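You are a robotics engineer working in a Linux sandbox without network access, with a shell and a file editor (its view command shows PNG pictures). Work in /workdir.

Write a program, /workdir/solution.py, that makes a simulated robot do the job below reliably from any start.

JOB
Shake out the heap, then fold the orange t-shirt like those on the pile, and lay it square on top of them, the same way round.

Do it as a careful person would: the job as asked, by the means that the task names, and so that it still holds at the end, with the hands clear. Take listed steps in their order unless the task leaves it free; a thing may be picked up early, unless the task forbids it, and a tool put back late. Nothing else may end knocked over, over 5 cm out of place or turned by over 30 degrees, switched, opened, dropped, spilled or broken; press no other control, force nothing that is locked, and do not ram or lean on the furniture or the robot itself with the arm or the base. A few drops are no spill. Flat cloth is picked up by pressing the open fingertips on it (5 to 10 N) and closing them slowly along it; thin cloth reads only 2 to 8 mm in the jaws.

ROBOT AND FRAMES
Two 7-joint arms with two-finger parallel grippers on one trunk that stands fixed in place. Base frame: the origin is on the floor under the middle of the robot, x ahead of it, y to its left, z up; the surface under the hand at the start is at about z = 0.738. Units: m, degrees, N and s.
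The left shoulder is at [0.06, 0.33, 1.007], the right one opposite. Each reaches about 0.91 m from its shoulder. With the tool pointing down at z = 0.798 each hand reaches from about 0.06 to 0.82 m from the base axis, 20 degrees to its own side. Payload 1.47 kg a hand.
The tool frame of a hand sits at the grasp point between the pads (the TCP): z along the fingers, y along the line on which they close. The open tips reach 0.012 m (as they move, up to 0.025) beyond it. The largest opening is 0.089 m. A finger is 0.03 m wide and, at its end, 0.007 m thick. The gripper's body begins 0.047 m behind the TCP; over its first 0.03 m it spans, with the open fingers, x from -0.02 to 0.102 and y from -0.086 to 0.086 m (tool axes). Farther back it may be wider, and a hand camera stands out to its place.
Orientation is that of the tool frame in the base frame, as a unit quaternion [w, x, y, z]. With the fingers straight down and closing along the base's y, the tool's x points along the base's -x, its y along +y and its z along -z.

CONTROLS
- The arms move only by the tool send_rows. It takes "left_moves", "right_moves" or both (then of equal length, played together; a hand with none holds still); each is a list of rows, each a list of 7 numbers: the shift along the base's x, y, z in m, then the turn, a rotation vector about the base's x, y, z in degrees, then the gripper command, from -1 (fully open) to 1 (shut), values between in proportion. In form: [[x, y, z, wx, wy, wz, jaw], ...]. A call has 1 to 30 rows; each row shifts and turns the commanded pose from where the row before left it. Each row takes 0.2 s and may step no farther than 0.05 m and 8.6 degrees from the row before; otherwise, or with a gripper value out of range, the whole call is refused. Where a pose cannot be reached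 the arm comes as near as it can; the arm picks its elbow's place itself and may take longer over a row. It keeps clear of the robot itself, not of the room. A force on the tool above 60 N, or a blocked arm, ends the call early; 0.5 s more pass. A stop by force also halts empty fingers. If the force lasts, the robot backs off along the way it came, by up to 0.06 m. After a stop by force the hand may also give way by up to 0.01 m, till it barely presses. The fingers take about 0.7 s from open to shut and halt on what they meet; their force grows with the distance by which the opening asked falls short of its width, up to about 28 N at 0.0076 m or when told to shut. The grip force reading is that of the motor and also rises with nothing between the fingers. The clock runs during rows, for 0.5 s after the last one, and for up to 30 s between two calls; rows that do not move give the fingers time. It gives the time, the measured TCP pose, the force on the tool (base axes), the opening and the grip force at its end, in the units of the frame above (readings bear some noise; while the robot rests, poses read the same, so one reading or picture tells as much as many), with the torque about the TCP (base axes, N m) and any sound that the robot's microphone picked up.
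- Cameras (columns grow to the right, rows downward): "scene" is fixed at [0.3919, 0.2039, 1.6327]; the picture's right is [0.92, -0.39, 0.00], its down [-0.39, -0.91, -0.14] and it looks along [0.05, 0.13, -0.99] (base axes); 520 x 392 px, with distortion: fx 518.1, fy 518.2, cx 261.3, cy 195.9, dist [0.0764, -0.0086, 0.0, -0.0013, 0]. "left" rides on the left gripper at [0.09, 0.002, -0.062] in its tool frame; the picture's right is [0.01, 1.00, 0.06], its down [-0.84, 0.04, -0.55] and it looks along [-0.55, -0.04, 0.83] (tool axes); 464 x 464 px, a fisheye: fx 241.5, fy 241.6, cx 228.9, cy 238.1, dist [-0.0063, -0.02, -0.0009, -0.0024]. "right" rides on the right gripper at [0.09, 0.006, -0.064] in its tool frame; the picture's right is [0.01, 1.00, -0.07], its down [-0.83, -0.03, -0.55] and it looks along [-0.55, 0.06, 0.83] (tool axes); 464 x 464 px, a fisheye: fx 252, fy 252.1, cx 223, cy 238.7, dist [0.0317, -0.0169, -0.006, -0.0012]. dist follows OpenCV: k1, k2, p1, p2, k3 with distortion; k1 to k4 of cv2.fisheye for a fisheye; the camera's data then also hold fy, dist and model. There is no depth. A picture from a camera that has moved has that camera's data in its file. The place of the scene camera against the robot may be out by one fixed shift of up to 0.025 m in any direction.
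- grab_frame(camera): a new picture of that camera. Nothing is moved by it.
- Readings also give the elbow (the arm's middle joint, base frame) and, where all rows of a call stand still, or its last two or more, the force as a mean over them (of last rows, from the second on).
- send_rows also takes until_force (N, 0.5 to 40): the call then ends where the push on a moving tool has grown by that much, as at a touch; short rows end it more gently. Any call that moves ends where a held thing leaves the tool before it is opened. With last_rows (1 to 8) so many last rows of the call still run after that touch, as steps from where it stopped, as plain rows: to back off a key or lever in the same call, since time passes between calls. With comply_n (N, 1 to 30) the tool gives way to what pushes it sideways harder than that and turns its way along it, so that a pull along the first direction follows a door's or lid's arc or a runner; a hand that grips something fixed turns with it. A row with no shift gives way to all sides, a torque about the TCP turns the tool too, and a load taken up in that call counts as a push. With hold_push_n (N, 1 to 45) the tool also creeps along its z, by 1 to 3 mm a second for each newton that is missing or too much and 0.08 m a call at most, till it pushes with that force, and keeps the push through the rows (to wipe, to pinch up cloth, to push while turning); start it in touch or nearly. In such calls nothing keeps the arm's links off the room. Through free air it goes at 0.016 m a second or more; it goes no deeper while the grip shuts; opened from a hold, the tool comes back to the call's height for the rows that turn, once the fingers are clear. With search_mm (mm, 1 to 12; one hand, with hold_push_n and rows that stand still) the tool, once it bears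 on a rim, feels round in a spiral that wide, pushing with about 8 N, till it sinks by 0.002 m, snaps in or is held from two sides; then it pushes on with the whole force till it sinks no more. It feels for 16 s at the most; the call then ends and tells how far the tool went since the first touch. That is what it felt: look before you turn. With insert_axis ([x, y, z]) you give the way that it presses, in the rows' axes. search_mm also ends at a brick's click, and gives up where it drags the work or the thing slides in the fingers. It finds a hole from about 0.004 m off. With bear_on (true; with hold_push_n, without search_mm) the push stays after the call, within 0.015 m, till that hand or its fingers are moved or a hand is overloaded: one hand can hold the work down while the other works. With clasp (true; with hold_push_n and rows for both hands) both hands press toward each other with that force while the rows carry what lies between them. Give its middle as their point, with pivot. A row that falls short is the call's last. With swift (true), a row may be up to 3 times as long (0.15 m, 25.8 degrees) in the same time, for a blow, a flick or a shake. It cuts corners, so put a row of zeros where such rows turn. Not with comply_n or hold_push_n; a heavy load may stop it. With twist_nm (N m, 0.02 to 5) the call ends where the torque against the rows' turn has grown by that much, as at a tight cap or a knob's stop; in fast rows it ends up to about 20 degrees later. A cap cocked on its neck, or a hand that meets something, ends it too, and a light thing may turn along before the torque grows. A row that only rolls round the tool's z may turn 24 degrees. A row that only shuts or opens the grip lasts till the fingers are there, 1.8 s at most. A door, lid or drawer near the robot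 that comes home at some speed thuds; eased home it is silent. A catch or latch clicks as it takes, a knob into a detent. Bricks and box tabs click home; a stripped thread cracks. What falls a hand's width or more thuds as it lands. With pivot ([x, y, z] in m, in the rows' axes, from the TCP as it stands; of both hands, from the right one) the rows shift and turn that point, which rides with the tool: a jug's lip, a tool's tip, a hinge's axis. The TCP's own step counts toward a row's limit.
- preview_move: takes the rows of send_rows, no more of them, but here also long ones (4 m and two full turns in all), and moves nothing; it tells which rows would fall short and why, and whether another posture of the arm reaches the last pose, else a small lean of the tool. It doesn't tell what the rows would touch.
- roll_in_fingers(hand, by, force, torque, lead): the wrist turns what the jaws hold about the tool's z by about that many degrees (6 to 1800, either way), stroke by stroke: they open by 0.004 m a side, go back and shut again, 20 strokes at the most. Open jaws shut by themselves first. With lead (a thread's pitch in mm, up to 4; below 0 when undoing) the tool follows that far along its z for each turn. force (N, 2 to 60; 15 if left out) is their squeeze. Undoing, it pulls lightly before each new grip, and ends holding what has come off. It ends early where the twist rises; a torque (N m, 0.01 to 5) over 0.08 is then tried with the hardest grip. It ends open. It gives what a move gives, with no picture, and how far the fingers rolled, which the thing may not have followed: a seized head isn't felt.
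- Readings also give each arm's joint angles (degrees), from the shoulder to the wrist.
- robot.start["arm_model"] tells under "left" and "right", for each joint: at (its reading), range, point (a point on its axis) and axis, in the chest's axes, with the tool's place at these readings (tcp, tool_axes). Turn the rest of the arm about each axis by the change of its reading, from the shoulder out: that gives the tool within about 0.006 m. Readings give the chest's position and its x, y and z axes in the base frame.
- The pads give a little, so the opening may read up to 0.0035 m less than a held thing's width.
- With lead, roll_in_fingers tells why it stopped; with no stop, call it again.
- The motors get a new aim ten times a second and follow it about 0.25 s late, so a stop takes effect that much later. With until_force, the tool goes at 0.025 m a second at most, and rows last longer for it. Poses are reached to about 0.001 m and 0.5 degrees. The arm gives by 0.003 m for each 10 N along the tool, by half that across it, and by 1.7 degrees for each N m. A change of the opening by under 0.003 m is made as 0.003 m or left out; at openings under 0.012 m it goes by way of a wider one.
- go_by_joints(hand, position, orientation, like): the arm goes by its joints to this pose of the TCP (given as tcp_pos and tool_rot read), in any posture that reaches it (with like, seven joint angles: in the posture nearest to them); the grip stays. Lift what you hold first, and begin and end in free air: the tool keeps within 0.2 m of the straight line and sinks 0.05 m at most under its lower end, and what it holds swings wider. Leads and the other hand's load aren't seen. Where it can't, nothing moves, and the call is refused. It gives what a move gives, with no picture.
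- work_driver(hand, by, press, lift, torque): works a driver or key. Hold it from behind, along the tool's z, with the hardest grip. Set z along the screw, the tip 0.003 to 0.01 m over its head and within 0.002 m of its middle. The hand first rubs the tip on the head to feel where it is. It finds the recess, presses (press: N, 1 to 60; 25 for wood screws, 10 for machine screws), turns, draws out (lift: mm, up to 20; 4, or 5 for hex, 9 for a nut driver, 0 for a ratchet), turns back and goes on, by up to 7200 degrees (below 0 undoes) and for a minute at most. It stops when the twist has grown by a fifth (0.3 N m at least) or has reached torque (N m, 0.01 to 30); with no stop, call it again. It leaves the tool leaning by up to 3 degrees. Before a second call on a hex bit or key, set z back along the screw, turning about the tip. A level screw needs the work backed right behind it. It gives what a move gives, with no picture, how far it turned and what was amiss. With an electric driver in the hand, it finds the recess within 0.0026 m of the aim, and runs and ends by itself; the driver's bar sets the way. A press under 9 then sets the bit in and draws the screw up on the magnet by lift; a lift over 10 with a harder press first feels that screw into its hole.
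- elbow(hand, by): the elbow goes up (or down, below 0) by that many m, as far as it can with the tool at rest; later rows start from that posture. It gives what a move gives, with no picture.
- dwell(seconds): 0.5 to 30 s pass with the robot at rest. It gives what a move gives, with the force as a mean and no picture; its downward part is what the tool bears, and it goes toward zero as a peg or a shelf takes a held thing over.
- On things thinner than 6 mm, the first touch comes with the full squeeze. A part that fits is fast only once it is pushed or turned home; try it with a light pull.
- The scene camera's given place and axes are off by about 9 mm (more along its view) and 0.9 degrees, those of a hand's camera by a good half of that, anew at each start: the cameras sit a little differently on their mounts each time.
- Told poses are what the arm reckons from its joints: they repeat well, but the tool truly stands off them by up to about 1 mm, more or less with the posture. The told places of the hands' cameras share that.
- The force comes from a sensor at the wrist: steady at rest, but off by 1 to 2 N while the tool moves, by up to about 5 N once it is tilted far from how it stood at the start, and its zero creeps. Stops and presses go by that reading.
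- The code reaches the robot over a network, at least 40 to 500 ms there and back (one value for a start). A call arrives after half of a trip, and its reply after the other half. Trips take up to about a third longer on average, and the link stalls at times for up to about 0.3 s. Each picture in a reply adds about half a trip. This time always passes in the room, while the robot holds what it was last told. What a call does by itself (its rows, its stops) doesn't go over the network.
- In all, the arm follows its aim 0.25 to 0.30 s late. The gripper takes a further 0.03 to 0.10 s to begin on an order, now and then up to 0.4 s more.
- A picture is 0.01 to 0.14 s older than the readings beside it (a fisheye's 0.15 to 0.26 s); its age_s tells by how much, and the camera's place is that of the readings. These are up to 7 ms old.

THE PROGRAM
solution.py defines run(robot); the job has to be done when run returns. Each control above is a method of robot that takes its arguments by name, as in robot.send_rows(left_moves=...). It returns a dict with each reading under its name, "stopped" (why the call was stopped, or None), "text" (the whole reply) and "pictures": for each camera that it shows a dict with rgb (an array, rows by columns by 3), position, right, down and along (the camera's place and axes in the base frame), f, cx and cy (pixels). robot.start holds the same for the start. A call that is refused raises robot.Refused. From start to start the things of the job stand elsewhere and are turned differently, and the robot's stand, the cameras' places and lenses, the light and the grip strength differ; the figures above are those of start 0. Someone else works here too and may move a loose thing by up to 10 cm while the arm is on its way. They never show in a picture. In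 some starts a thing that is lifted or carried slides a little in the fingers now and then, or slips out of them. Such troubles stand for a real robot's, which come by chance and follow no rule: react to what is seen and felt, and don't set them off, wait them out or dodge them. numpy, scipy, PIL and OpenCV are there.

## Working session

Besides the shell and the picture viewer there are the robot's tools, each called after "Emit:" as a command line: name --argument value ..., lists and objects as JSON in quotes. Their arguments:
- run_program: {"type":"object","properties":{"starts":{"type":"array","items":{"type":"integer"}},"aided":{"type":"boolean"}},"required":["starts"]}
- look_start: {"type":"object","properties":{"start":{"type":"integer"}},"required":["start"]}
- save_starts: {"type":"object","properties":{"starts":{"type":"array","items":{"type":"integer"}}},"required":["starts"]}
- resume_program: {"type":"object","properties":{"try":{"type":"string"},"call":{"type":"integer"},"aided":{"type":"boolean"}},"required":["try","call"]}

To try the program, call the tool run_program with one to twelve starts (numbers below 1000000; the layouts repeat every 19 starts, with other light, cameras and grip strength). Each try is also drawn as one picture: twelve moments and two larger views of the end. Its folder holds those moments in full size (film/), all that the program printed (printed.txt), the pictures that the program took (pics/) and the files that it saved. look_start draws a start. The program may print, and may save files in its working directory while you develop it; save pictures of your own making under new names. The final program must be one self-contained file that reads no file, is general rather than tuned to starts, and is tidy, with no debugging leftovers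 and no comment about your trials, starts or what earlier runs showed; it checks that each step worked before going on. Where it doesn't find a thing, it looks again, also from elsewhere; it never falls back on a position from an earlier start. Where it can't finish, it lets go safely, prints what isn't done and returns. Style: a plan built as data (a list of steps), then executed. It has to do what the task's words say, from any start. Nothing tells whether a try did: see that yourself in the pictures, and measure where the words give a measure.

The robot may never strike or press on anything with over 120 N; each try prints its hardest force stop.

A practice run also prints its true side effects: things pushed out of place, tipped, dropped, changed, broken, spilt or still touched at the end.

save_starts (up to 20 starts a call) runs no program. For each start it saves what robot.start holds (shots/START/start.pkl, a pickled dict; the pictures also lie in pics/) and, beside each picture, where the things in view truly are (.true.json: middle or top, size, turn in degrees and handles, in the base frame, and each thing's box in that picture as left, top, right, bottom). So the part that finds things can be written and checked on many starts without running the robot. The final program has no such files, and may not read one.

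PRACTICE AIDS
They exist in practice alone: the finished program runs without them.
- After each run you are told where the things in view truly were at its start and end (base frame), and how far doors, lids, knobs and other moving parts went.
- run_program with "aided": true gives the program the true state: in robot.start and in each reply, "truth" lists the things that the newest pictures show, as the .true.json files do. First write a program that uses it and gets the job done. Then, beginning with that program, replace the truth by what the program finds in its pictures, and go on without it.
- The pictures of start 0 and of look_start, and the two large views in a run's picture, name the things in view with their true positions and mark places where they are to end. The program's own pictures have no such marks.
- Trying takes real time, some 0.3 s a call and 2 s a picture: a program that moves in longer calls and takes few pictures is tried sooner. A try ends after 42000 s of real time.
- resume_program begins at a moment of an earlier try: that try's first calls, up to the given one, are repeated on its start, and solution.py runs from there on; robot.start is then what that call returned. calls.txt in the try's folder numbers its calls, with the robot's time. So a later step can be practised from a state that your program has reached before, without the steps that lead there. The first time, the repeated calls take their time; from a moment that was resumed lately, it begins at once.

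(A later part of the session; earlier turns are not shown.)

```bash
cd /workdir; cat dev/parts/d_job.py
```

```text
# ---------------------------------------------------------------- handling the cloth

RIGHT_REACH, HIGH_REACH = 0.825, 0.86    # with the fingers leaning: on the table, and at the shoulder's height
ASIDE = {"left": (0, 0), "right": (0, -0.05)}   # above a grip, to keep the arms apart
HANG = 0.53                             # the shirt's length when it hangs by a corner
SEAM = np.array([0.14, -0.062])         # where a shoulder is held
ARMHOLE, CUFF, SLEEVE_TIP, HEM_CORNER = np.array([(0.145, -0.1), (0.215, -0.135), (0.24, -0.09), (0.152, -0.402)])
LENGTHWISE = toward(80)                 # the way that the shirt is drawn out on the table
CREASE = 0.086                          # from the shirt's middle to where a side is folded in
BESIDE_NECK = {"left": 0.055, "right": -0.055}   # where the folded shirt is held
PATIENCE = 3000                         # seconds after which the shirt is not shaken out again
V = {}  #DEV
# What two hands lay down, from the right hand: its outline, their span, their first and last lean, and the right one's next place.
DOUBLED = dict(shape=np.array([(0.02, -0.03), (-0.54, -0.03), (-0.45, 0.31), (-0.07, 0.31)]), span=0.52, slack=0.94,
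               lean=dict(left=[(0, 0), (0, 0)], right=[(0, 0), (-10, 0)]), next=(-0.07, 0.12))
SPREAD = dict(shape=SEAM * [-1, 1] - np.vstack([(0, 0.02), CUT]), span=2 * SEAM[0], slack=0.975,
              lean=dict(left=[(35, 0), (0, 25)], right=[(0, 0), (-10, 15)]), next=(0, 0.01))


class Grip:
    """How a hand pinches cloth at a place: across a tip of it, or against its edge with the inner finger at rest.

    With scoop it leans inward, so that the outer finger runs on the table and takes the lowest layer too.
    """

    def __init__(self, hand, place, z, inward, across=False, bite=0.04, facing=None, least_lean=0, scoop=0):
        outward = azimuth(hand, place)
        facing = outward if facing is None else facing
        wanted = facing + wrap(inward + (0 if across else 90) - facing, 180)
        leans = np.arange(least_lean, 46.0)
        for freedom, most in ((150, 15), (45, 30), (20, 40), (0, 45)):
            self.yaw = outward + np.clip(wrap(wanted - outward), *((0, min(freedom, 60)) if least_lean else (-freedom, freedom)))
            reached = wrist_distance(hand, at(place, z + TIP), leans[:, None] * toward(self.yaw)) < EASY_REACH + 0.004
            lean = leans[np.argmax(reached)] if reached.any() else 45
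            if lean <= max(most, least_lean):
                break
        self.tilt, self.bite = lean * toward(self.yaw) + scoop * toward(inward), bite
        closing = toward(self.yaw + 90)
        self.place = np.asarray(place, float) - (0.01 * toward(inward) if across else 0)
        self.start = place - (0 if across else bite / 2 * (closing @ toward(inward)) * closing)


def in_right_reach(point):
    return norm(point - SHOULDER["right"][:2]) < RIGHT_REACH


def shortfalls(lie, mask, corner):
    """How far the cloth falls short of a corner of the cut, on the shirt's right and left."""
    points = lie.in_shirt(GRID[mask])
    return np.array([norm(points - corner * [side, 1]).min() for side in (1, -1)])


class Job(Bench):
    """The steps of the job."""

    def __init__(self, robot):
        super().__init__(robot)
        self.shirt, self.puzzles, self.brought_over = None, 0, False

    def has_time(self):
        return self.arms.reading["time_s"] < PATIENCE

    def over(self, point, height):
        """The TCP's place with the fingertips that high over a place on the table."""
        return at(point, self.table + TIP + height)

    def pinch(self, grips, thickness=0.004, depth=-0.008):
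        """Press the open fingertips on the cloth, which lies between two heights over the table, and draw them together."""
        arms = self.arms
        for hand, grip in grips.items():
            arms.go({hand: [way(self.over(grip.start + ASIDE[hand], thickness + 0.13), yaw=grip.yaw, tilt=grip.tilt, gap=grip.bite)]}, swift=True)
        arms.go({hand: [way(self.over(grip.start, thickness + 0.008))] for hand, grip in grips.items()})
        for hand in grips:
            arms.go({hand: [way(by=(0, 0, depth - thickness - 0.008), rows=4)]}, until_force=5)
        steps = int(np.ceil(max(grip.bite for grip in grips.values()) / 0.0081))
        arms.go({hand: [way()] + [way(by=at(grip.place - grip.start, 0) / steps, gap=gap) for gap in np.linspace(grip.bite, 0, steps + 1)[1:]]
                 for hand, grip in grips.items()}, hold_push_n=6)
        if any(arms.reading[hand + "_finger_force"] < 15 for hand in grips):
            arms.go({hand: [way()] for hand in grips})
        if not all(map(self.holds, grips)):
            raise Trouble("the fingers closed on nothing")

    def let_go(self):
        """Lay down whatever the hands still hold, open them and raise them."""
        if any(self.holds(hand) and self.arms.place(hand)[2] > self.table + 0.15 for hand in HANDS):
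            spots = self.berth(DOUBLED).on_table([(-0.36, 0.08), (-0.08, 0.08)])
            ways = {hand: [way(by=(0, 0, 0.12)), way(self.over(spot + (0.05, 0), 0.42), yaw=azimuth(hand, spot), tilt=(0, 0)),
                           way(self.over(spot, 0.05))] for hand, spot in zip(HANDS, spots)}
            if not self.holds("right"):
                ways["right"][1:] = PARK["right"], way()
            elif self.holds("left"):
                ways["right"] = [way(by=(0, 0, 0.12), gap=0.05), PARK["right"], way()]
            self.arms.go(ways)
        self.arms.go({hand: [way(by=(0, 0, 0.005), gap=0.05, rows=2), way(by=(0, 0, 0.1))] for hand in HANDS})
        self.park()

    def holds(self, hand):
        return self.arms.gap[hand] == 0 and self.arms.width(hand) > 0.0006

    def berth(self, layout):
        """Where the right hand ends, and which way the cloth trails, for it to lie on the table and off the pile."""
        off_pile, edge = distance_field(self.pile.zone(0)), resampled(layout["shape"], 0.02)

        trail_start = 0, edge[:, 1].max() + 0.05

        def cost(frame):
            points = frame.on_table(edge)
            grip, start = norm(frame.on_table([layout["next"], trail_start]) - SHOULDER["right"][:2])
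            faults = [0.015 - sample(self.room, points).min(), 0.025 - sample(off_pile, points).min(),
                      grip + 0.02 - RIGHT_REACH, start - HIGH_REACH, 0.004 * (azimuth("right", frame.origin) - 68.5)]
            return np.maximum(faults, 0).sum() + 1e-4 * abs(frame.ahead) + 0.02 * abs(frame.origin[1] - 0.25)

        return min((Frame((x, y), ahead) for x in np.arange(0.31, 0.42, 0.01) for y in np.arange(0.24, 0.46, 0.01)
                    for ahead in range(-25, 1, 5)), key=cost)

    def carry(self, ways, **options):
        stopped = self.arms.go(ways, **options)
        if any(self.arms.gap[hand] == 0 and not self.holds(hand) for hand in ways):
            raise Trouble("the cloth slipped from the fingers")
        if stopped and "until_force" not in options:
            raise Trouble("an arm was stopped on its way")

    def draw_out(self, place, inward, to_left=False, **heights):
        """Lift the shirt by a tip, shake it, and lay it out lengthwise with one end in the right hand's reach."""
        grip = Grip("left", place, self.table, inward, across=True)
        near = self.berth(DOUBLED).on_table((-0.05, 0.03 if to_left else 0.1))
        start, end = near + np.outer((-0.06, 0.46) if to_left else (0.57, 0), LENGTHWISE)
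        self.pinch({"left": grip}, **heights)
        top = self.over(start, HANG)
        shake = [way(top - (0, 0, 0.09)), way(top + (0, 0, 0.02))] * 2
        self.carry({"left": [way(by=(0, 0, 0.28)), way(top, yaw=wrap(grip.yaw + 60 - inward) + 20, tilt=(0, 0)), *shake, way(rows=2),
                             way(self.over(end + 0.1 * (start - end), 0.05), rows=9), way(self.over(end, 0.02), rows=2),
                             way(gap=0.05), way(by=(0, 0, 0.12))]}, swift=True)
        self.park()

    def shake_open(self, grips, layout):
        """Lift the shirt with both hands, draw it taut, shake it, and trail it flat onto the table."""
        arms, berth, hang = self.arms, self.berth(layout), layout["shape"][:, 1].max()
        between = grips["left"].place - grips["right"].place
        turn, span = wrap(berth.ahead + 90 - heading(between)), min(norm(between), layout["span"]) - 0.01
        travel = np.arange(0.2, hang + 0.08, 0.005)
        far = travel[norm(berth.on_table(np.c_[0 * travel, travel]) - SHOULDER["right"][:2]) < HIGH_REACH].max(initial=0.2)
        note('berth', berth.origin, berth.ahead, 'far', far, 'span', span, 'turn', turn)  #DEV

        def both(stations):
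            """Ways through stations: (how far ahead, how high, share of the first lean, share of the last)."""
            return {hand: [way(self.over(berth.on_table((-span * (hand == "left"), ahead)), height), yaw=grip.yaw + turn,
                               tilt=turned(grip.tilt, turn) + turned(np.dot(shares, layout["lean"][hand]), berth.ahead - 90))
                           for ahead, height, *shares in stations] for hand, grip in grips.items()}

        self.pinch(grips)
        self.carry({hand: [way(by=(0, -0.04, 0.25))] + ways for hand, ways in both([(0.1, hang + 0.04, 0, 0)] * 2).items()}, swift=True)
        apart = at(toward(berth.ahead + 90), 0) * (1.18 * layout["span"] - span) / 2
        self.carry({"left": [way(by=apart, rows=10)], "right": [way(by=-apart, rows=10)]}, until_force=3.5)
        span = layout["slack"] * norm(arms.place("left") - arms.place("right"))
        note('span', span)  #DEV
        arms.go(both([(0.1, hang + up, 0, 0) for up in (0.13, 0.03, 0.13, 0.05, 0.055)]), swift=True)
        if layout is DOUBLED:
            release = [way(by=(0, 0, 0.005), gap=0.05, rows=2), way(by=(0, 0, 0.09))]
        else:
            release = self.slide_off(berth.ahead + 180)
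        trail = both([(far, hang + 0.055, 1, 0), (far - 0.02, hang - 0.02, 1, 0), (0.11, 0.105, 0.2, 0.8), (0.04, 0.045, 0, 1), (0, 0.018, 0, 1)])
        self.carry({hand: ways + release for hand, ways in trail.items()})
        self.park()

    def two_grips(self, right, left, **how):
        """Grips of both hands at (place, inward) each, or None if the arms cannot take them together."""
        line, left_arm = heading(left[0] - right[0]), Frame(SHOULDER["left"][:2], azimuth("left", left[0]))
        lean = np.clip(300 * (0.21 - left_arm.own(right[0])[0]), 0, 40)
        grips = {"left": Grip("left", left[0], self.table, left[1], facing=line, **how),
                 "right": Grip("right", right[0], self.table, right[1], facing=azimuth("right", right[0]) + lean, least_lean=lean, **how)}
        wrist = right[0] - WRIST_BACK * finger_axis(grips["right"].tilt)[:2]
        apart = norm(left[0] - right[0]) > 0.18 and left_arm.ahead > 12 and left_arm.own(wrist)[0] > 0.15
        note('two_grips', left_arm.own(right[0])[0], left_arm.own(wrist)[0], in_right_reach(right[0]), line)  #DEV
        return grips if apart and in_right_reach(right[0]) and 25 < line < 160 else None

    def free_edge(self, mask):
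        """The part of the cloth's edge that lies on the table and clear of the pile."""
        edge = outline(mask)
        edge = edge[(sample(self.room, edge) > 0.005) & (sample(distance_field(self.pile.zone(0)), edge) > 0.025)]
        if not len(edge):
            raise Trouble("no edge of the shirt lies free")
        return edge

    def known_move(self, lie, mask, done, inset):
        """What brings a recognised lie nearer to flat on its front, where one certain sleeve points to the right."""
        edge, side = self.free_edge(mask), lie.face
        hem = np.abs(lie.beyond(np.array([(0.15, -0.4), (-0.15, -0.4)])))
        creased = 1 if hem[0] > hem[1] else -1
        if hem.min() < 0.1 and lie.offset < 0.09 and in_right_reach(lie.on_table(CUFF * [creased, 1])):
            side = creased      # doubled along a diagonal, it may hide its print
        seams, nearly_flat = SEAM * [(side, 1), (-side, 1)], area(mask) > 0.86 * CUT_AREA
        repeats = 8 if nearly_flat else 1
        if (nearly_flat or lie.beyond(seams).max() < -0.03) and done[-repeats:] != ["shoulders"] * repeats:
            grips = self.two_grips(*[(seam, lie.frame().ahead + 180) for seam in lie.on_table(seams)])
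            if grips:
                return "shoulders", self.shake_open, (grips, SPREAD)
        ends = lie.on_table(np.array([(0.255, -0.102), (-0.17, -0.42), (0.21, -0.075)]) * [side, 1])
        cuff, corner, upper_arm = (corner_grip(mask, nearest(edge, end), inset) for end in ends)
        if norm(nearest(edge, ends[1]) - ends[1]) > 0.06 or lie.beyond(np.array([-0.15 * side, -0.4])) > 0.1:
            return "to right", self.draw_out, upper_arm
        grips = self.two_grips(cuff, corner, across=True)
        if grips and done[-2:] != ["corners"] * 2:
            return "corners", self.shake_open, (grips, DOUBLED)
        if done[-1:] != ["to right"]:
            return "to right", self.draw_out, upper_arm
        return "to left", self.draw_out, (*corner, True)

    def blind_move(self, mask, done, inset):
        """What opens a lie that is not recognised: the end that hangs lowest is always a corner."""
        edge = self.free_edge(mask)
        if not done or done[-1] == "lost":
            return "to right", self.draw_out, corner_grip(mask, farthest(edge, middle(mask)), inset)
        if done[-1] not in ("to left", "to right"):
            free = tips(edge, middle(mask) - (0.1, 0))
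            choice = (0, 0, 1, 0, 2)[self.puzzles % 5] % len(free)
            self.puzzles += 1
            tip = corner_grip(mask, free[np.argsort(-free[:, 0])][choice], inset)
            return ("to right", self.draw_out, tip) if choice else ("to left", self.draw_out, (*tip, True))
        right = edge[np.argmin(edge @ LENGTHWISE)]
        left = farthest(edge, right)
        right = farthest(edge, left)
        note('length', norm(left - right))  #DEV
        grips = self.two_grips(corner_grip(mask, right, inset), corner_grip(mask, left, inset), across=True)
        if grips and norm(left - right) > 0.45:
            return "corners", self.shake_open, (grips, DOUBLED)
        tip = right if done[-1] == "to left" else left
        if done[-3:] == ["to right"] * 3 and len(done) % 2:
            tip = edge[np.argmax(np.abs((edge - middle(mask)) @ turned(left - right, 90)))]
        return "to right", self.draw_out, corner_grip(mask, tip, inset)

    def next_move(self, view, mask, done):
        """What the shirt still needs to lie flat on its front with the collar toward the robot, or None."""
        lie, inset = Lie.seen(view, mask), 0.018 + 0.01 * (done.count("lost") % 3)
        note('STATE area', area(mask) / CUT_AREA, 'fit', lie and (lie.error, lie.values, lie.face), bool(lie))  #DEV
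        if not lie:
            return self.blind_move(mask, done, inset)
        frame, leeway = lie.frame(), 0.003 * max(done.count("shoulders") - 4, 0)
< truncated lines 239-242 >
...ea(mask) > (0.985 - 3 * leeway) * CUT_AREA
        ends_open = hem.max() < 0.02 and neck is not None and neck[1] > -0.022 - leeway
        if lie.face < 0 and smooth and ends_open and abs(wrap(frame.ahead - 170)) < 28:
            waist = middle(mask & (frame.own(GRID)[..., 1] < -0.28))
            self.shirt = Frame(frame.on_table((neck[0], 0)), heading(frame.on_table(neck) - waist))
            if sleeves.max() < 0.023:
                return None
            if done[-2:] != ["sleeve"] * 2:
                return "sleeve", self.free_sleeve, (lie, mask, 1 if sleeves[0] > sleeves[1] else -1)
        return self.known_move(lie, mask, done, inset)

    def spread(self):
        """Shake the shirt out until it lies flat on its front with the collar toward the robot."""
        done = []
        while self.has_time() and len(done) < 40:
            view, mask = self.look()
            self.robot.show('look')  #DEV
            needed = self.next_move(view, mask, done)
            if not needed:
                return
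            name, move, details = needed
            note('ACT', dict(shoulders='C', corners='B', sleeve='S').get(name, name[3].upper()))  #DEV
            try:
                move(*details)
                done.append(name)
            except Trouble:
                note('TROUBLE', sys.exc_info()[1])  #DEV
                self.let_go()
                done.append("lost")
        raise Trouble("the shirt would not lie flat")

    def stroke(self, start, end, z, force=2, gap=0.014):
        """Press the fingertips, side by side, on cloth at about height z and draw it along."""
        grip = Grip("left", start, z, heading(end - start), across=gap > 0.02)
        self.arms.go({"left": [way(at(start, z + 0.15), yaw=grip.yaw, tilt=grip.tilt, gap=gap)]}, swift=True)
        self.arms.go({"left": [way(at(start, z + TIP + 0.014))]})
        self.arms.go({"left": [way(by=(0, 0, -0.035), rows=7)]}, until_force=force)
        self.arms.go({"left": [way(by=at(end - start, 0), rows=4)]}, hold_push_n=force)
        self.arms.go({"left": [way(by=(0, 0, 0.09))]})

    def free_sleeve(self, lie, mask, side):
        """Lift a sleeve by its upper edge, so that a tip that is tucked under springs out, and lay it outward."""
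        mirror = np.array([side, 1])
        points = lie.in_shirt(GRID[mask]) * mirror
        top, length = CUT[4], 0.06
        droop = min(heading(points[(np.abs(norm(points - top) - length) < 0.005) & (points[:, 0] > top[0])] - top).max(initial=-90), -30)
        place, target = (top + length * toward(angle) + 0.022 * toward(angle - 90) for angle in (droop, -24))
        inward, proper, onward = heading(toward(np.array([droop - 90, -114, 25])) * mirror @ lie.matrix)
        place, target = lie.on_table(np.array([place, target]) * mirror)
        note('free_sleeve', side, droop)  #DEV
        grip = Grip("left", place, self.table, inward, bite=0.032)
        self.pinch({"left": grip})
        out, yaw = toward(self.shirt.ahead - 90 * side), grip.yaw + wrap(proper - inward)
        self.carry({"left": [way(self.over(target - 0.01 * out, 0.06), yaw=yaw, tilt=grip.tilt + 20 * out), way(),
                             way(self.over(target, 0.012), tilt=grip.tilt, rows=3), way(gap=0.028, rows=2), way(by=(0, 0, 0.09))]})

    def side_of_shirt(self, side):
        """Look at the shirt: its points, with the given side counted to the right."""
        return self.shirt.own(GRID[self.look()[1]]) * [side, 1]

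    def slide_off(self, onward, length=0.035):
        """Open the fingers and stroke the edge that they held flat."""
        step = at(toward(onward), 0)
        return [way(by=0.006 * step, gap=0.028, rows=2), way(by=length * step + (0, 0, 0.004), rows=2), way(by=(0, 0, 0.09))]

    def turn_over(self, place, inward, target, onward, rest, bite=0.035, thickness=0.004, scoop=4, lean=0):
        """Pinch an edge and carry it over in an arch, to end that high above the table and point onward."""
        turn = wrap(onward - inward)
        grip = Grip("left", place, self.table, inward, bite=bite, facing=azimuth("left", place) - turn / 2, scoop=scoop)
        self.pinch({"left": grip}, thickness)
        ways = []
        for share, height in ((0.15, 0.5), (0.42, 1), (0.7, 0.75), (1, 0)):
            tilt = share * lean * toward(onward + 180)
            point = at(place + share * (target - place), self.table + rest + height * 0.35 * norm(target - place))
            ways.append(way(point - TIP * finger_axis(tilt), yaw=grip.yaw + (0.3 + 0.7 * share) * turn, tilt=tilt, rows=2))
        self.carry({"left": ways})
        self.carry({"left": self.slide_off(onward)})

    def fold_corner(self, side):
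        """Carry a corner of the hem to just beyond the middle."""
        points = self.side_of_shirt(side)
        corner = points[(points[:, 0] > 0.11) & (points[:, 1] < -0.3)]
        if corner[:, 0].max(initial=0) < 0.135:
            raise Trouble("the hem's corner does not lie open")
        along = corner[:, 1].min() + 0.05
        place = np.array([points[np.abs(points[:, 1] - along) < 0.006, 0].max() - 0.025, along])
        target = np.array([0.013, points[np.abs(points[:, 0]) < 0.02, 1].min() + 0.053])
        note('fold_corner', side, place, target)  #DEV
        self.turn_over(self.shirt.on_table(place * [side, 1]), self.shirt.ahead + 90 * side,
                       self.shirt.on_table(target * [side, 1]), self.shirt.ahead + 80 * side, 0.024, lean=30)
        points = self.side_of_shirt(side)
        note('CHECK corner', points[points[:, 1] < along, 0].max(initial=0))  #DEV
        if points[points[:, 1] < along, 0].max(initial=0) > 0.11:
            raise Trouble("the hem's corner did not stay folded in")

    def fold_sleeve(self, side):
        """Carry a sleeve across the back."""
        points, mirror = self.side_of_shirt(side), np.array([side, 1])
        sleeve = points[(points[:, 0] > 0.165) & (points[:, 1] > -0.28)]
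        if len(sleeve) * CELL ** 2 < 0.001:
            raise Trouble("the sleeve does not lie open")
        end = sleeve[norm(sleeve) > np.percentile(norm(sleeve), 99) - 0.03].mean(0)
        axis, proper = unit(end - ARMHOLE), unit(CUFF - ARMHOLE)
        reach = ((sleeve - end) @ axis)[np.abs((sleeve - end) @ turned(axis, 90)) < 0.008].max(initial=0)
        place, via = end + (reach - 0.025) * axis, CUFF - 0.025 * proper
        target = np.array([2 * CREASE - via[0], via[1]])
        note('fold_sleeve', side, place, heading(axis), target)  #DEV
        inward, onward = heading(np.array([-axis, proper * [-1, 1]]) * mirror) + self.shirt.ahead - 90
        self.turn_over(self.shirt.on_table(place * mirror), inward, self.shirt.on_table(target * mirror),
                       onward, 0.022 - 0.004 * side, bite=0.04)
        note('CHECK sleeve', self.side_of_shirt(side)[:, 0].max())  #DEV
        if self.side_of_shirt(side)[:, 0].max() > 0.125:
            raise Trouble("the side did not stay folded in")

    def fold_hem(self):
        """Carry the hem, with both its corners, over onto the shoulders."""
        points = self.side_of_shirt(1)
        self.robot.show('strip')  #DEV
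        spine = points[np.abs(points[:, 0]) < 0.02, 1]
        if np.ptp(np.r_[spine, -0.2]) < 0.37:
            raise Trouble("the shirt does not lie at its full length")
        place = points[points[:, 1] < spine.min() + 0.05, 0].mean(), spine.min() + 0.05
        target = points[points[:, 1] > spine.max() - 0.12, 0].mean(), spine.max() - 0.067
        note('fold_hem', place, target)  #DEV
        self.turn_over(self.shirt.on_table(place), self.shirt.ahead, self.shirt.on_table(target), self.shirt.ahead, 0.035,
                       bite=0.062, thickness=0.012, scoop=8, lean=30)
        self.park()
        self.folded_packet()

    def folded_packet(self):
        """The folded shirt on the table and its neck, if it is folded like those on the pile."""
        mask = self.look()[1]
        packet = Box(mask, self.shirt.ahead, 3)
        note('CHECK packet', packet.origin, packet.ahead, packet.size, area(mask) / packet.size.prod(), packet.overhang(outline(mask)))  #DEV
        square = area(mask) > 0.92 * packet.size.prod() and packet.overhang(outline(mask)) < 0.015
        if not square or np.abs(packet.size - (0.003, 0.008) - self.pile.size).max() > 0.017:
            raise Trouble("the folded shirt is not of the pile's size and shape")
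        neck = find_neck(packet, mask, 0.004)
        if neck is None or abs(neck[0]) > 0.016:
            raise Trouble("the collar does not lie open in the middle")
        return packet, neck

    def bring_near(self):
        """Slide the folded shirt to the right until the right hand reaches its collar end with ease."""
        for _ in range(3):
            packet = self.folded_packet()[0]
            short = norm(packet.on_table((-0.05, 0.05)) - SHOULDER["right"][:2]) + 0.02 - RIGHT_REACH
            note('bring_near', short)  #DEV
            if short < 0.01:
                return
            self.stroke(packet.origin - (0, 0.03), packet.origin - (0, 0.055 + short), self.table + 0.015, force=4, gap=OPEN)
        raise Trouble("the folded shirt lies out of the right hand's reach")

    def shoulder_grips(self, packet, centre, bite):
        """Grips of both hands at the collar end of the folded shirt, leaning apart, with the fingertips beside the neck."""
        away = wrap(packet.ahead - 180)
        grips = {hand: Grip(hand, packet.on_table(centre + (side, 0)), self.table, away, bite=bite, facing=away + 90,
                            least_lean=32 * (hand == "right"), scoop=6) for hand, side in BESIDE_NECK.items()}
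        grips["left"].tilt += 12 * toward(away - 90)
        for grip in grips.values():
            grip.start, grip.place = np.array([grip.start, grip.place]) - TIP * finger_axis(grip.tilt)[:2]
        return grips

    def lay_on_pile(self):
        """Take the folded shirt by its collar end with both hands and turn it over onto the pile."""
        packet, neck = self.folded_packet()
        self.robot.show('packet')  #DEV
        held = neck - (0, V.get('inset', 0.055))
        hang, turn = held[1] + packet.size[1] / 2, wrap(self.pile.ahead - packet.ahead - 180)
        grips = self.shoulder_grips(packet, held, V.get('inset', 0.055) + 0.025)
        if not in_right_reach(grips["right"].place):
            raise Trouble("the folded shirt lies out of reach")
        self.pinch(grips, 0.02)
        self.robot.grab_frame(camera="left")  #DEV
        self.check_layers(0.0044)
        lift = [(packet, held - (0, back * hang), self.table + up * hang, 0) for back, up in ((0.15, 0.5), (0.55, 0.95), (0.9, 1.4))]
        lay = [(self.pile, held * (-1, 1) - (0, 0.013 + back * hang), self.pile_top + up * hang, turn)
               for back, up in ((1.05, 1.2), (1.05, 1.2), (1.0, 1.0), (0.6, 0.8), (0.2, 0.35), (-0.03, 0.11))]
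        self.take_along(grips, lift)
        self.check_layers(0.0036)
        self.brought_over = True
        self.take_along(grips, lay[:2])
        self.robot.grab_frame(camera="right"); self.robot.show('carried')  #DEV
        self.take_along(grips, lay[2:])
        self.robot.grab_frame(camera="right"); self.robot.show('laid')  #DEV
        self.carry({hand: self.slide_off(self.pile.ahead, 0.07) for hand in grips})
        self.park()
        self.view_stack()  #DEV

    def check_layers(self, least):
        if min(map(self.arms.width, HANDS)) < least:
            raise Trouble("a hand does not hold all the layers")

    def take_along(self, grips, stations):
        """Lead the fingertips, a little apart, through stations: (frame, place in it, height, turn since the pinch)."""
        ways = {hand: [] for hand in grips}
        for frame, place, z, turn in stations:
            for hand, grip in grips.items():
                side = 1.13 * BESIDE_NECK[hand] * (-1 if frame is self.pile else 1)
                tips = at(frame.on_table(place + (side, 0)), z)
                tilt = turned(grip.tilt, turn) * (0.5 if frame is self.pile and hand == "right" else 1)
                axis = tool_pose(hand, np.r_[tips + (0, 0, TIP), grip.yaw + turn, tilt])[1].apply([0, 0, 1])
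                ways[hand].append(way(tips - TIP * axis, yaw=grip.yaw + turn, tilt=tilt, rows=2))
        self.carry(ways)

    def view_stack(self):
        """The pile with the shirt on it, from above: its edge, and the print on top in the pile's coordinates."""
        shot = self.shoot_pile(0, 0, -0.09, 0.34)
        stack = max(patches(Map(shot, self.pile_top + 0.018).cloth, 0.01), key=lambda patch: area(patch & self.pile.zone(0)), default=None)
        if stack is None:
            raise Trouble("the pile does not show")
        mark = Map(shot, self.pile_top + 0.022).white & self.pile.zone(0.02)
        own = self.pile.own(outline(stack)); self.robot.show('final')  #DEV
        note('CHECK final', own.max(0) - self.pile.size / 2, -own.min(0) - self.pile.size / 2, area(mark) * 1e4, mark.any() and self.pile.own(middle(mark)))  #DEV
        if not mark.any():
            raise Trouble("the shirt's front does not lie on top")
        return outline(stack), self.pile.own(GRID[mark])

    def pat_down(self):
        """Press the shirt gently onto the pile."""
        for spot in V.get('pats', ((0, 0), (0, -0.065))):
            if not spot: self.view_stack(); continue  #DEV
            self.feel(self.pile.on_table(spot), self.pile_top + 0.025, self.pile_top - 0.03, 10, 0.065, wrap(self.pile.ahead, 180))

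    def smooth_collar(self):
        """Stroke the shoulders toward the collar until the print lies where the pile's does."""
        for _ in range(3):
            edge, mark = self.view_stack()
            short = np.percentile(self.pile.mark[:, 1], 98) - np.percentile(mark[:, 1], 98)
            note('smooth', short)  #DEV
            if short < 0.002 or self.pile.own(edge)[:, 1].max() > self.pile.size[1] / 2 + 0.007:
                return
            for side in (1, -1):
                self.stroke(*self.pile.on_table([(0.052 * side, 0.055), (0.058 * side, 0.067)]), self.pile_top + 0.016)

    def check_stack(self):
        edge, mark = self.view_stack()
        self.shoot(at(self.pile.origin - 0.28 * toward(-100), self.pile_top + 0.06), -100, 60 * toward(-100))  #DEV
        self.park()
        if self.pile.overhang(edge) > 0.015:
            raise Trouble("the shirt stands out over the pile")
        if len(mark) < 0.75 * len(self.pile.mark) or (np.abs(mark.mean(0) - self.pile.mark.mean(0)) > (0.015, 0.02)).any():
            raise Trouble("the shirt's front does not lie in the middle on top")

    def clear_pile(self):
        """Take the shirt off the pile again, if it was brought there and no part of it lies free on the table."""
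        if self.brought_over and not self.find_shirt():
            self.draw_out(self.pile.origin, 80, thickness=self.pile_top - self.table + 0.06, depth=self.pile_top - self.table)
        self.brought_over = False
```

```bash
cd /workdir; sed -n 236,244p dev/parts/d_job.py; cat dev/parts/e_plan.py dev/parts/c_survey.py
```

```text
        if not lie:
            return self.blind_move(mask, done, inset)
        frame, leeway = lie.frame(), 0.003 * max(done.count("shoulders") - 4, 0)
        hem, sleeves = shortfalls(lie, mask, HEM_CORNER) - leeway, shortfalls(lie, mask, SLEEVE_TIP) - leeway
        note('SHORT', hem, sleeves)  #DEV
        neck = find_neck(frame, mask, 0.0027 + leeway / 10)
        smooth = lie.error < 0.0068 + leeway / 10 and area(mask) > (0.985 - 3 * leeway) * CUT_AREA
        ends_open = hem.max() < 0.02 and neck is not None and neck[1] > -0.022 - leeway
        if lie.face < 0 and smooth and ends_open and abs(wrap(frame.ahead - 170)) < 28:


# ---------------------------------------------------------------- the plan

# Each step checks its own result. One that has used up its tries sends the job back to the step named in "back".
Step = namedtuple("Step", "name action details tries back")
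AFRESH = "have the shirt on the table"
PLAN = [
    Step("find the table", Job.find_table, (), 3, None),
    Step("find the pile", Job.find_pile, (), 3, None),
    Step(AFRESH, Job.clear_pile, (), 3, None),
    Step("shake the shirt out flat", Job.spread, (), 2, None),
    Step("fold in one corner of the hem", Job.fold_corner, (1,), 3, AFRESH),
    Step("fold in one side and its sleeve", Job.fold_sleeve, (1,), 3, AFRESH),
    Step("fold in the other corner of the hem", Job.fold_corner, (-1,), 3, AFRESH),
    Step("fold in the other side and its sleeve", Job.fold_sleeve, (-1,), 3, AFRESH),
    Step("fold the hem up to the shoulders", Job.fold_hem, (), 3, AFRESH),
    Step("bring it within reach of both hands", Job.bring_near, (), 1, AFRESH),
    Step("look at the pile again", Job.measure_pile, (), 3, None),
    Step("lay the shirt on the pile", Job.lay_on_pile, (), 1, AFRESH),
    Step("pat it down", Job.pat_down, (), 2, AFRESH),
    Step("smooth its collar", Job.smooth_collar, (), 2, AFRESH),
    Step("see that it lies neatly on the pile", Job.check_stack, (), 1, AFRESH),
]
ROUNDS = 8


def carry_out(job, step):
    """Try a step; gives what went wrong last, or None once it has worked."""
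    for _ in range(step.tries):
        try:
            step.action(job, *step.details)
            return None
        except (Trouble, job.robot.Refused) as trouble:
            fault = str(trouble)
            note('TROUBLE', step.name, ':', fault)  #DEV
            job.let_go()
    return fault


def run(robot):
    job, index, rounds = Job(robot), 0, 1
    job, index = (robot.job, 2) if robot.job else (job, 0); robot.job = job  #DEV
    while index < len(PLAN):
        step = PLAN[index]
        robot.limit = robot.limits[step.action != Job.spread]  #DEV
        fault = carry_out(job, step)
        if not fault:
            index += 1
        elif step.back and rounds < ROUNDS and job.has_time():
            index, rounds = [earlier.name for earlier in PLAN].index(step.back), rounds + 1
        else:
            print(f"Not done, as {fault}: " + "; ".join(left.name for left in PLAN[index:]))
            return
    print("The shirt lies folded on the pile.")
# ---------------------------------------------------------------- looking round

OVERVIEW = np.array([0.42, 0.55, 1.28])
PARK = {"right": way((0.36, -0.4, 1.05), yaw=0, tilt=(0, 0)), "left": way(OVERVIEW, yaw=0, tilt=(10, 0))}
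TABLE_GUESS, PILE_GUESS = 0.738, 0.04
PILE_GIVE = 0.003                       # how far a light touch dents the pile
# Looks at the pile: the hand's turn from the arm's heading, its offset to the right and ahead, and its height.
PILE_LOOKS = [(0, 0, -0.06, 0.24), (0, 0.15, 0, 0.2), (0, -0.15, -0.12, 0.4), (125, 0, -0.02, 0.2),
              (125, -0.14, 0.12, 0.42), (-125, 0, -0.02, 0.2), (-125, 0.14, 0.08, 0.42)]


class Bench:
    """The robot at its table: what it has found out about both, and its ways of looking."""

    def __init__(self, robot):
        self.robot, self.arms = robot, Arms(robot)
        self.mount, self.table = np.zeros(6), TABLE_GUESS
        self.room = self.pile = self.pile_top = None

    def park(self):
        self.arms.go({hand: [PARK[hand]] for hand in HANDS}, swift=True)
        for hand in HANDS:
            if abs(self.arms.reading[hand + "_joint angles"][2]) > 40:
                self.arms.straighten(hand, PARK[hand])

    def feel(self, spot, above, below, force, gap=0.03, yaw=None):
        """The height of what lies at a spot, felt with the fingertips between two heights."""
        yaw = azimuth("left", spot) if yaw is None else yaw
        self.arms.go({"left": [way(at(spot, above + 0.16), yaw=yaw, tilt=(0, 0), gap=gap), way(at(spot, above + TIP))]})
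        touched = self.arms.go({"left": [way(at(spot, below + TIP), rows=12)]}, until_force=force)
        height = self.arms.place("left")[2] - TIP
        self.arms.go({"left": [way(at(spot, above + 0.16))]})
        if not touched:
            raise Trouble("the fingertips felt nothing")
        return height

    def shoot(self, point, yaw=0.0, tilt=(10, 0)):
        self.arms.go({"left": [way(point, yaw=yaw, tilt=tilt), way(rows=2)]}, swift=True)
        picture = self.robot.grab_frame(camera="left")["pictures"]["left"]
        return Shot(picture, self.arms.place("left"), self.arms.turn("left"), self.mount)

    def find_table(self):
        """See how far the table reaches and feel how high it is."""
        for hand, point in PARK.items():
            self.arms.straighten(hand, point)
        self.park()
        bare = Map(self.shoot(OVERVIEW), self.table).bare
        bare = patches(bare, 0)[0]
        self.room = -distance_field(hull(outline(bare)))
        spot = nearest(GRID[distance_field(bare) < -0.12], OVERVIEW[:2])
        self.table = self.feel(spot, TABLE_GUESS + 0.04, TABLE_GUESS - 0.04, 4)

    def spot_pile(self):
        for shift in ((0, -0.35, 0), (0, 0, 0), (-0.05, -0.5, -0.03), (0, 0.2, 0)):
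            box = folded_shirt(Map(self.shoot(OVERVIEW + shift), self.table + PILE_GUESS))
            if box:
                return box
        raise Trouble("the pile was not found")

    def shoot_pile(self, turn, right, ahead, height):
        yaw = azimuth("left", self.pile.origin) + turn
        return self.shoot(at(Frame(self.pile.origin, yaw).on_table((right, ahead)), self.pile_top + height), yaw, (0, 0))

    def find_pile(self):
        """Find the pile and feel its top; its print, seen from several sides, tells how the camera sits."""
        self.pile = self.spot_pile()
        self.pile_top = self.feel(self.pile.origin, self.table + 2 * PILE_GUESS, self.table - 0.005, 2) + PILE_GIVE
        note('FELT pile', self.pile_top - self.table)  #DEV
        if self.pile_top < self.table + PILE_GIVE + 0.005:
            raise Trouble("the pile is not where it was")
        views = [Map(self.shoot_pile(*look), self.pile_top) for look in PILE_LOOKS]
        mark = self.pile.on_table((0, -0.03))
        pattern = cv2.getRectSubPix(views[0].colour[..., 2].copy(), (55, 55), tuple(cells(mark)))
        found = [(view.shot, match(view, pattern, mark)) for view in views]
        sightings = [(shot, shot.pixels(at(spot, self.pile_top))[0]) for shot, spot in found if spot is not None]
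        mount = camera_mount(sightings, at(mark, self.pile_top))
        if mount is None:
            raise Trouble("the looks at the pile do not agree")
        self.mount = mount
        self.measure_pile()

    def measure_pile(self):
        """See from right above it how the pile stands now."""
        box = folded_shirt(Map(self.shoot_pile(*PILE_LOOKS[0]), self.pile_top - 0.008))
        if not box:
            self.pile = self.spot_pile()
            raise Trouble("the pile is not where it was")
        self.pile = box
        note('pile', self.pile.origin, self.pile.ahead, self.pile.size, self.pile_top, 'table', self.table)  #DEV

    def find_shirt(self):
        """The table from above and where on it the loose shirt lies, or None."""
        best = None
        for shift in ((0, 0, 0), (-0.1, 0.05, 0), (0.1, 0.1, -0.02), (0, -0.25, 0)):
            view = Map(self.shoot(OVERVIEW + shift), self.table + 0.005)
            if area(view.bare & self.pile.zone(-0.015)) > 0.003:
                note('PILE MOVED')  #DEV
                self.pile = self.spot_pile()
                self.measure_pile()
            foot, eye = self.pile.corners(0.012), view.shot.place
            top = eye[:2] + (foot - eye[:2]) * (eye[2] - self.table) / (eye[2] - self.pile_top - 0.05)
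            found = patches(view.cloth & ~hull(np.vstack([foot, top])), 0.012)
            if found:
                best = view, found[0]
                if view.seen[morphed(found[0], cv2.MORPH_DILATE, 0.006)].all():
                    break
        return best

    def look(self):
        found = self.find_shirt()
        if not found:
            raise Trouble("the shirt was not found")
        return found
```

```bash
cd /workdir; cat dev/t_fin.py; cat dev/rounds.py; cat dev/m_full.py; cat dev/build.py
```

```text
"""t_fin.py RUN: truth of the stack at each look from above"""
import sys,glob,re,pickle,numpy as np
sys.path.insert(0,'/workdir/dev')
from show import *
np.set_printoptions(precision=0,suppress=True,linewidth=220)
for d in sorted(glob.glob(f'runs/{sys.argv[1]}_start*'),key=lambda d:int(d.split('start')[1])):
    log=open(d+'/log.txt').read()
    for c,who,chk in re.findall(r'\[(\d+)\] (\S*view_stack)\S* real \d+\n(?:.*TRUTH.*\n)?CHECK final (.*)',log):
        p=pickle.load(open(glob.glob(f'{d}/p{int(c):03d}_*')[0],'rb')); t=shirt(p); P=L.Frame(*p['state']['pile'][:2])
        v=[float(x) for x in re.findall(r'-?\d+\.\d*',chk)]; seen='seen %s print %d %s'%(np.round(np.array(v[:4])*1000).astype(int),v[4],np.round(np.array(v[5:])*1000).astype(int))
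        if not t: print(d[9:],c,who.split('/')[0],seen); continue
        q=max((q for q in p['truth'] if q['name'].startswith('folded')),key=lambda q:q['top_z'],default=None)
        def box(t):
            c=P.own(np.array(t['corners'])[:,:2]); e=c[1]-c[0]; a=L.wrap(L.heading(e),90); s=np.ptp(L.turned(c,-a),axis=0); return c.mean(0),a,s
        m,a,s=box(t); pm,pa,ps=box(q) if q else (m*0,0,s*0); I=lambda x:np.round(x*1000).astype(int)
        print(d[14:],c,'%-11s'%who.split('/')[0],'off',I(m-pm),'%.1f'%(a-pa),'size',I(s),'h',I(t['top_z']-p['state']['table']),'neck',I(P.own(np.array(t['neck'][:2]))-pm),'| pile',I(pm),'%.1f'%pa,I(ps),q and I(q['top_z']-p['state']['table']),'|',seen)
"""the rounds of a run: pictures by role"""
import sys,glob,re,numpy as np,cv2
sys.path.insert(0,'/workdir/dev')
from show import *
I=lambda x:np.round(np.array(x)*1000).astype(int).tolist()
def rounds(*runs):
    out=[]
    for run in runs:
      for d in sorted(glob.glob(f'/workdir/runs/{run}_start*'),key=lambda d:int(d.split('start')[1])):
        log=open(d+'/log.txt').read(); cur=None; k=0; last=None
        for c,who in re.findall(r'\[(\d+)\] (\S+) real \d+\n',log):
            f=glob.glob(f'{d}/p{int(c):03d}_*.pkl')[0]; who=who.replace('steps/','').replace('whole_job/',''); w=who.split('/')[0]
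            if w=='spread': cur=None; last=f; continue
            if cur is None and w in('fold_corner','fold_hem'): k+=1; cur=dict(name='%s%s'%(d.split('start')[1],'abcdefgh'[k-1]),dir=d,log=log,flat=[last]); out.append(cur)
            if cur is not None: cur.setdefault(w+('_'+f[-5] if who=='lay_on_pile' else '_stack' if who.startswith('lay_on_pile/view') else ''),[]).append(f)
    return out
def get(f,dz=0.005):
    p,v=load(f,dz); B=L.Box.__new__(L.Box); B.origin,B.ahead,B.size=p['state']['pile']; return p,v,L.patches(v.cloth&~B.zone(0.03),0.012)[0]
def flatview(f,F,xs,ys,k,dz=0.01,txt=''):
    p,v=load(f,dz); t=shirt(p); X,Y=np.meshgrid(np.linspace(*xs,int(abs(xs[1]-xs[0])*1000*k)),np.linspace(*ys,int(abs(ys[1]-ys[0])*1000*k))); P=F.on_table(np.dstack([X,Y]))
    im=cv2.remap(p['rgb'][...,::-1].copy(),v.shot.pixels(np.dstack([P,np.full(X.shape,v.z)]))[0].astype(np.float32),None,cv2.INTER_CUBIC)
    px=lambda q:(int(abs(q[0]-xs[0])*1000*k),int(abs(q[1]-ys[0])*1000*k))
    for j,c in enumerate(t['own_corners']+[t['neck']] if t else []): cv2.circle(im,px(F.own(np.array(c[:2]))),2,[(0,255,255),(255,255,0)][j%2],-1)
    cv2.putText(im,txt+(' %d'%(1000*(t['top_z']-p['state']['table'])) if t else ''),(2,11),0,0.4,(0,255,255),1); return im
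def raw(f,S,c=(232,150),r=110): return cv2.resize(pickle.load(open(f,'rb'))['rgb'][c[1]-r:c[1]+r,c[0]-r:c[0]+r,::-1],(S,S),interpolation=cv2.INTER_AREA)
def pileframe(f): return L.Frame(*pickle.load(open(f,'rb'))['state']['pile'][:2])
if __name__=='__main__':
    R=[r for r in rounds(*sys.argv[2].split(',')) if len(sys.argv)<5 or r['name'] in sys.argv[4:]]; k=float(sys.argv[3]); rows=[]
    if sys.argv[1]=='final':
        for r in R:
            if 'check_stack' in r: f=r['check_stack'][0]; a=flatview(f,pileframe(f),(-0.13,0.13),(0.13,-0.13),k,0.056,r['name']); rows+=[a,raw(r['check_stack'][1],len(a))]
        cv2.imwrite('/tmp/m.png',tile(rows,2*(1000//len(a))))
    if sys.argv[1]=='lay':
        for r in R:
            if 'lay_on_pile_l' not in r: continue
            f=r['lay_on_pile'][0]; p,v,m=get(f); a=flatview(f,L.Box(m,170),(0.13,-0.13),(-0.13,0.13),k,0.01,r['name']); S=len(a); row=[a,raw(r['lay_on_pile_l'][0],S,(232,260),180)]
            if 'check_stack' in r:
                row+=[raw(g,S,(232,232),210) for g in r['lay_on_pile_r'][-2:]]+[flatview(g,pileframe(g),(-0.13,0.13),(0.13,-0.13),k,0.056) for g in(r['lay_on_pile_stack'][-1],r['check_stack'][0])]
            rows+=row+[a*0]*(6-len(row))
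        cv2.imwrite('/tmp/m.png',tile(rows,6 if k>0.8 else 12))
    if sys.argv[1]=='fold':
        for r in R:
            if len(r.get('fold_hem',[]))<2: continue
            p,v,m=get(r['flat'][0]); F=L.Lie.seen(v,m).frame()
            fs=[(r['flat'][0],(0.26,-0.26)),(r['fold_sleeve'][2],(0.13,-0.1)),(r['fold_hem'][0],(0.125,-0.125)),(r['fold_hem'][1],(0.125,-0.125))]
            rows.append(np.hstack([flatview(f,F,xs,(-0.43,0.03),k,txt=r['name']*(i==0)) for i,(f,xs) in enumerate(fs)]))
        cv2.imwrite('/tmp/m.png',tile(rows,2100//rows[0].shape[1]))
import traceback,time
whole_job=run
def run(robot):
    robot=Logged(robot); robot.limits=(8400,10200); N=number()
    V.update(inset=(0.052,0.06)[N%2],pats=((0,0),(0,-0.065),None,(0.035,-0.075),(-0.035,-0.075),None,(0.035,-0.005),(-0.035,-0.005)))
    try:
        whole_job(robot)
        while time.time()-robot.t0<6600: note('AGAIN'); whole_job(robot)
    except (Exception,TimeUp) as e:
        note(traceback.format_exc()); print('EXC',repr(e)[:100])
"""build.py dev MAIN.py | final"""
import sys,glob,re
s=''.join(open(f).read() for f in sorted(glob.glob('/workdir/dev/parts/*.py')))
if sys.argv[1]=='final':
    s=''.join(l for l in s.splitlines(True) if '#DEV' not in l).rstrip()+'\n'
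    open('/workdir/solution.py','w').write(s)
else:
    head="\nimport sys; sys.path.insert(0,'/workdir/dev')\nfrom wrap import note, number, Logged, TimeUp\n"
    open('/workdir/dev/lib.py','w').write(s+"\nimport sys\ndef note(*a): pass\n")
    open('/workdir/solution.py','w').write(s+head+open(sys.argv[2]).read())
```

```bash
cd /workdir; python3 dev/t_fin.py 019 2>&1 | grep -E "check_stack" | cut -c1-200; python3 dev/rounds.py final 019 0.76
```

```text
86 420 check_stack off [-9 12] 0.1 size [170 202] h 61 neck [-13 112] | pile [ 5 -7] 1.2 [187 204] 38 | seen [ 6 10 11 -5] print 66 [  1 -46]
88 216 check_stack off [-10   8] -1.0 size [170 212] h 68 neck [-10  82] | pile [ 4 -8] -0.3 [187 202] 39 | seen [5 9 6 2] print 56 [  4 -56]
88 435 check_stack off [-15   1] 1.0 size [190 180] h 62 neck [-16  86] | pile [  4 -10] 0.9 [188 203] 39 | seen [-1 -1 16  2] print 69 [ -6 -45]
89 214 check_stack off [-6  1] 5.2 size [173 188] h 56 neck [ -8 100] | pile [ 4 -8] -5.6 [185 218] 39 | seen [ 4  1  2 -3] print 74 [ -3 -45]
89 414 check_stack off [-6 16] 10.4 size [173 215] h 69 neck [-13  87] | pile [  4 -11] -5.8 [184 217] 38 | seen [ 4  8  8 -4] print 52 [ -4 -43]
89 648 check_stack off [ 4 25] 12.7 size [155 212] h 73 neck [ 0 96] | pile [  4 -11] -5.6 [184 215] 38 | seen [ 5 17  6 -3] print 64 [ 11 -35]
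90 230 check_stack off [-13  -7] -1.1 size [198 177] h 60 neck [-19  95] | pile [10 -1] -0.6 [159 226] 38 | seen [16  0 14 -3] print 69 [ -2 -42]
90 521 check_stack off [-7  6] 0.2 size [164 207] h 62 neck [-17  77] | pile [ 9 -4] 0.7 [161 227] 38 | seen [ 7 12 19  1] print 60 [  1 -51]
92 281 check_stack off [-6 -3] 2.2 size [181 204] h 56 neck [-11 100] | pile [ 4 -6] 0.9 [186 204] 37 | seen [8 2 6 7] print 69 [  5 -45]
92 572 check_stack off [-1 12] 0.8 size [156 201] h 61 neck [ -4 100] | pile [ 3 -9] 0.7 [184 202] 36 | seen [ 4  3  3 -2] print 66 [  8 -46]
94 190 check_stack off [ 4 16] 11.6 size [177 214] h 57 neck [ -1 109] | pile [ 3 -6] -6.1 [186 218] 38 | seen [13  5  1 -9] print 69 [  2 -36]
94 449 check_stack off [-16   6] 6.4 size [159 207] h 64 neck [-23  77] | pile [11 -3] -5.1 [160 224] 37 | seen [-3  9  6  1] print 55 [ -2 -54]
95 209 check_stack off [-8  3] -3.6 size [175 195] h 58 neck [-16 104] | pile [9 0] 2.7 [161 226] 37 | seen [16 12  6 -9] print 71 [  0 -38]
95 437 check_stack off [-6 17] -0.6 size [163 203] h 69 neck [  7 111] | pile [  2 -10] 0.9 [183 199] 37 | seen [ 2  8  4 -5] print 70 [ 11 -40]
97 460 check_stack off [-4 -2] 7.1 size [198 177] h 57 neck [-19  96] | pile [ 3 -7] 0.4 [186 203] 38 | seen [10 -1 15  1] print 66 [ -1 -41]
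99 270 check_stack off [-8 10] -3.8 size [179 196] h 61 neck [-10 104] | pile [ 6 -6] 1.9 [186 202] 38 | seen [ 6  6  5 -7] print 70 [ -1 -38]
99 470 check_stack off [-7  0] -0.3 size [181 187] h 58 neck [-11 103] | pile [  5 -10] 0.9 [185 202] 37 | seen [10  7 11  4] print 70 [  4 -42]
100 224 check_stack off [-2 17] -1.2 size [175 190] h 72 neck [ -3 105] | pile [ 3 -8] 0.9 [186 202] 40 | seen [ 4 13  3 -6] print 71 [  4 -35]
100 459 check_stack off [-7 10] 0.9 size [180 192] h 74 neck [-8 97] | pile [  4 -10] -0.2 [186 202] 40 | seen [ 5 11 17 -4] print 72 [ -5 -45]
104 226 check_stack off [-10   5] 7.3 size [177 191] h 58 neck [ -8 101] | pile [ 3 -7] -7.2 [185 218] 39 | seen [13  3  8 -5] print 75 [ -6 -45]
104 428 check_stack off [-9  8] 17.4 size [200 182] h 59 neck [-16 102] | pile [ 4 -9] -6.2 [185 215] 37 | seen [19  5 16  1] print 71 [ -5 -42]
104 622 check_stack off [ 4 18] 10.0 size [175 203] h 66 neck [ 1 90] | pile [  4 -10] -6.8 [184 215] 37 | seen [ 4 11  7 -3] print 68 [  3 -46]
112 284 check_stack off [1 8] 1.0 size [184 192] h 58 neck [  5 110] | pile [ 4 -7] 1.1 [187 203] 38 | seen [11  7  3 -5] print 69 [ 12 -38]
112 591 check_stack off [-17  -6] 3.7 size [189 178] h 62 neck [-17  90] | pile [11 -2] 1.2 [161 229] 38 | seen [ 7  0 16 -1] print 73 [  2 -47]
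```

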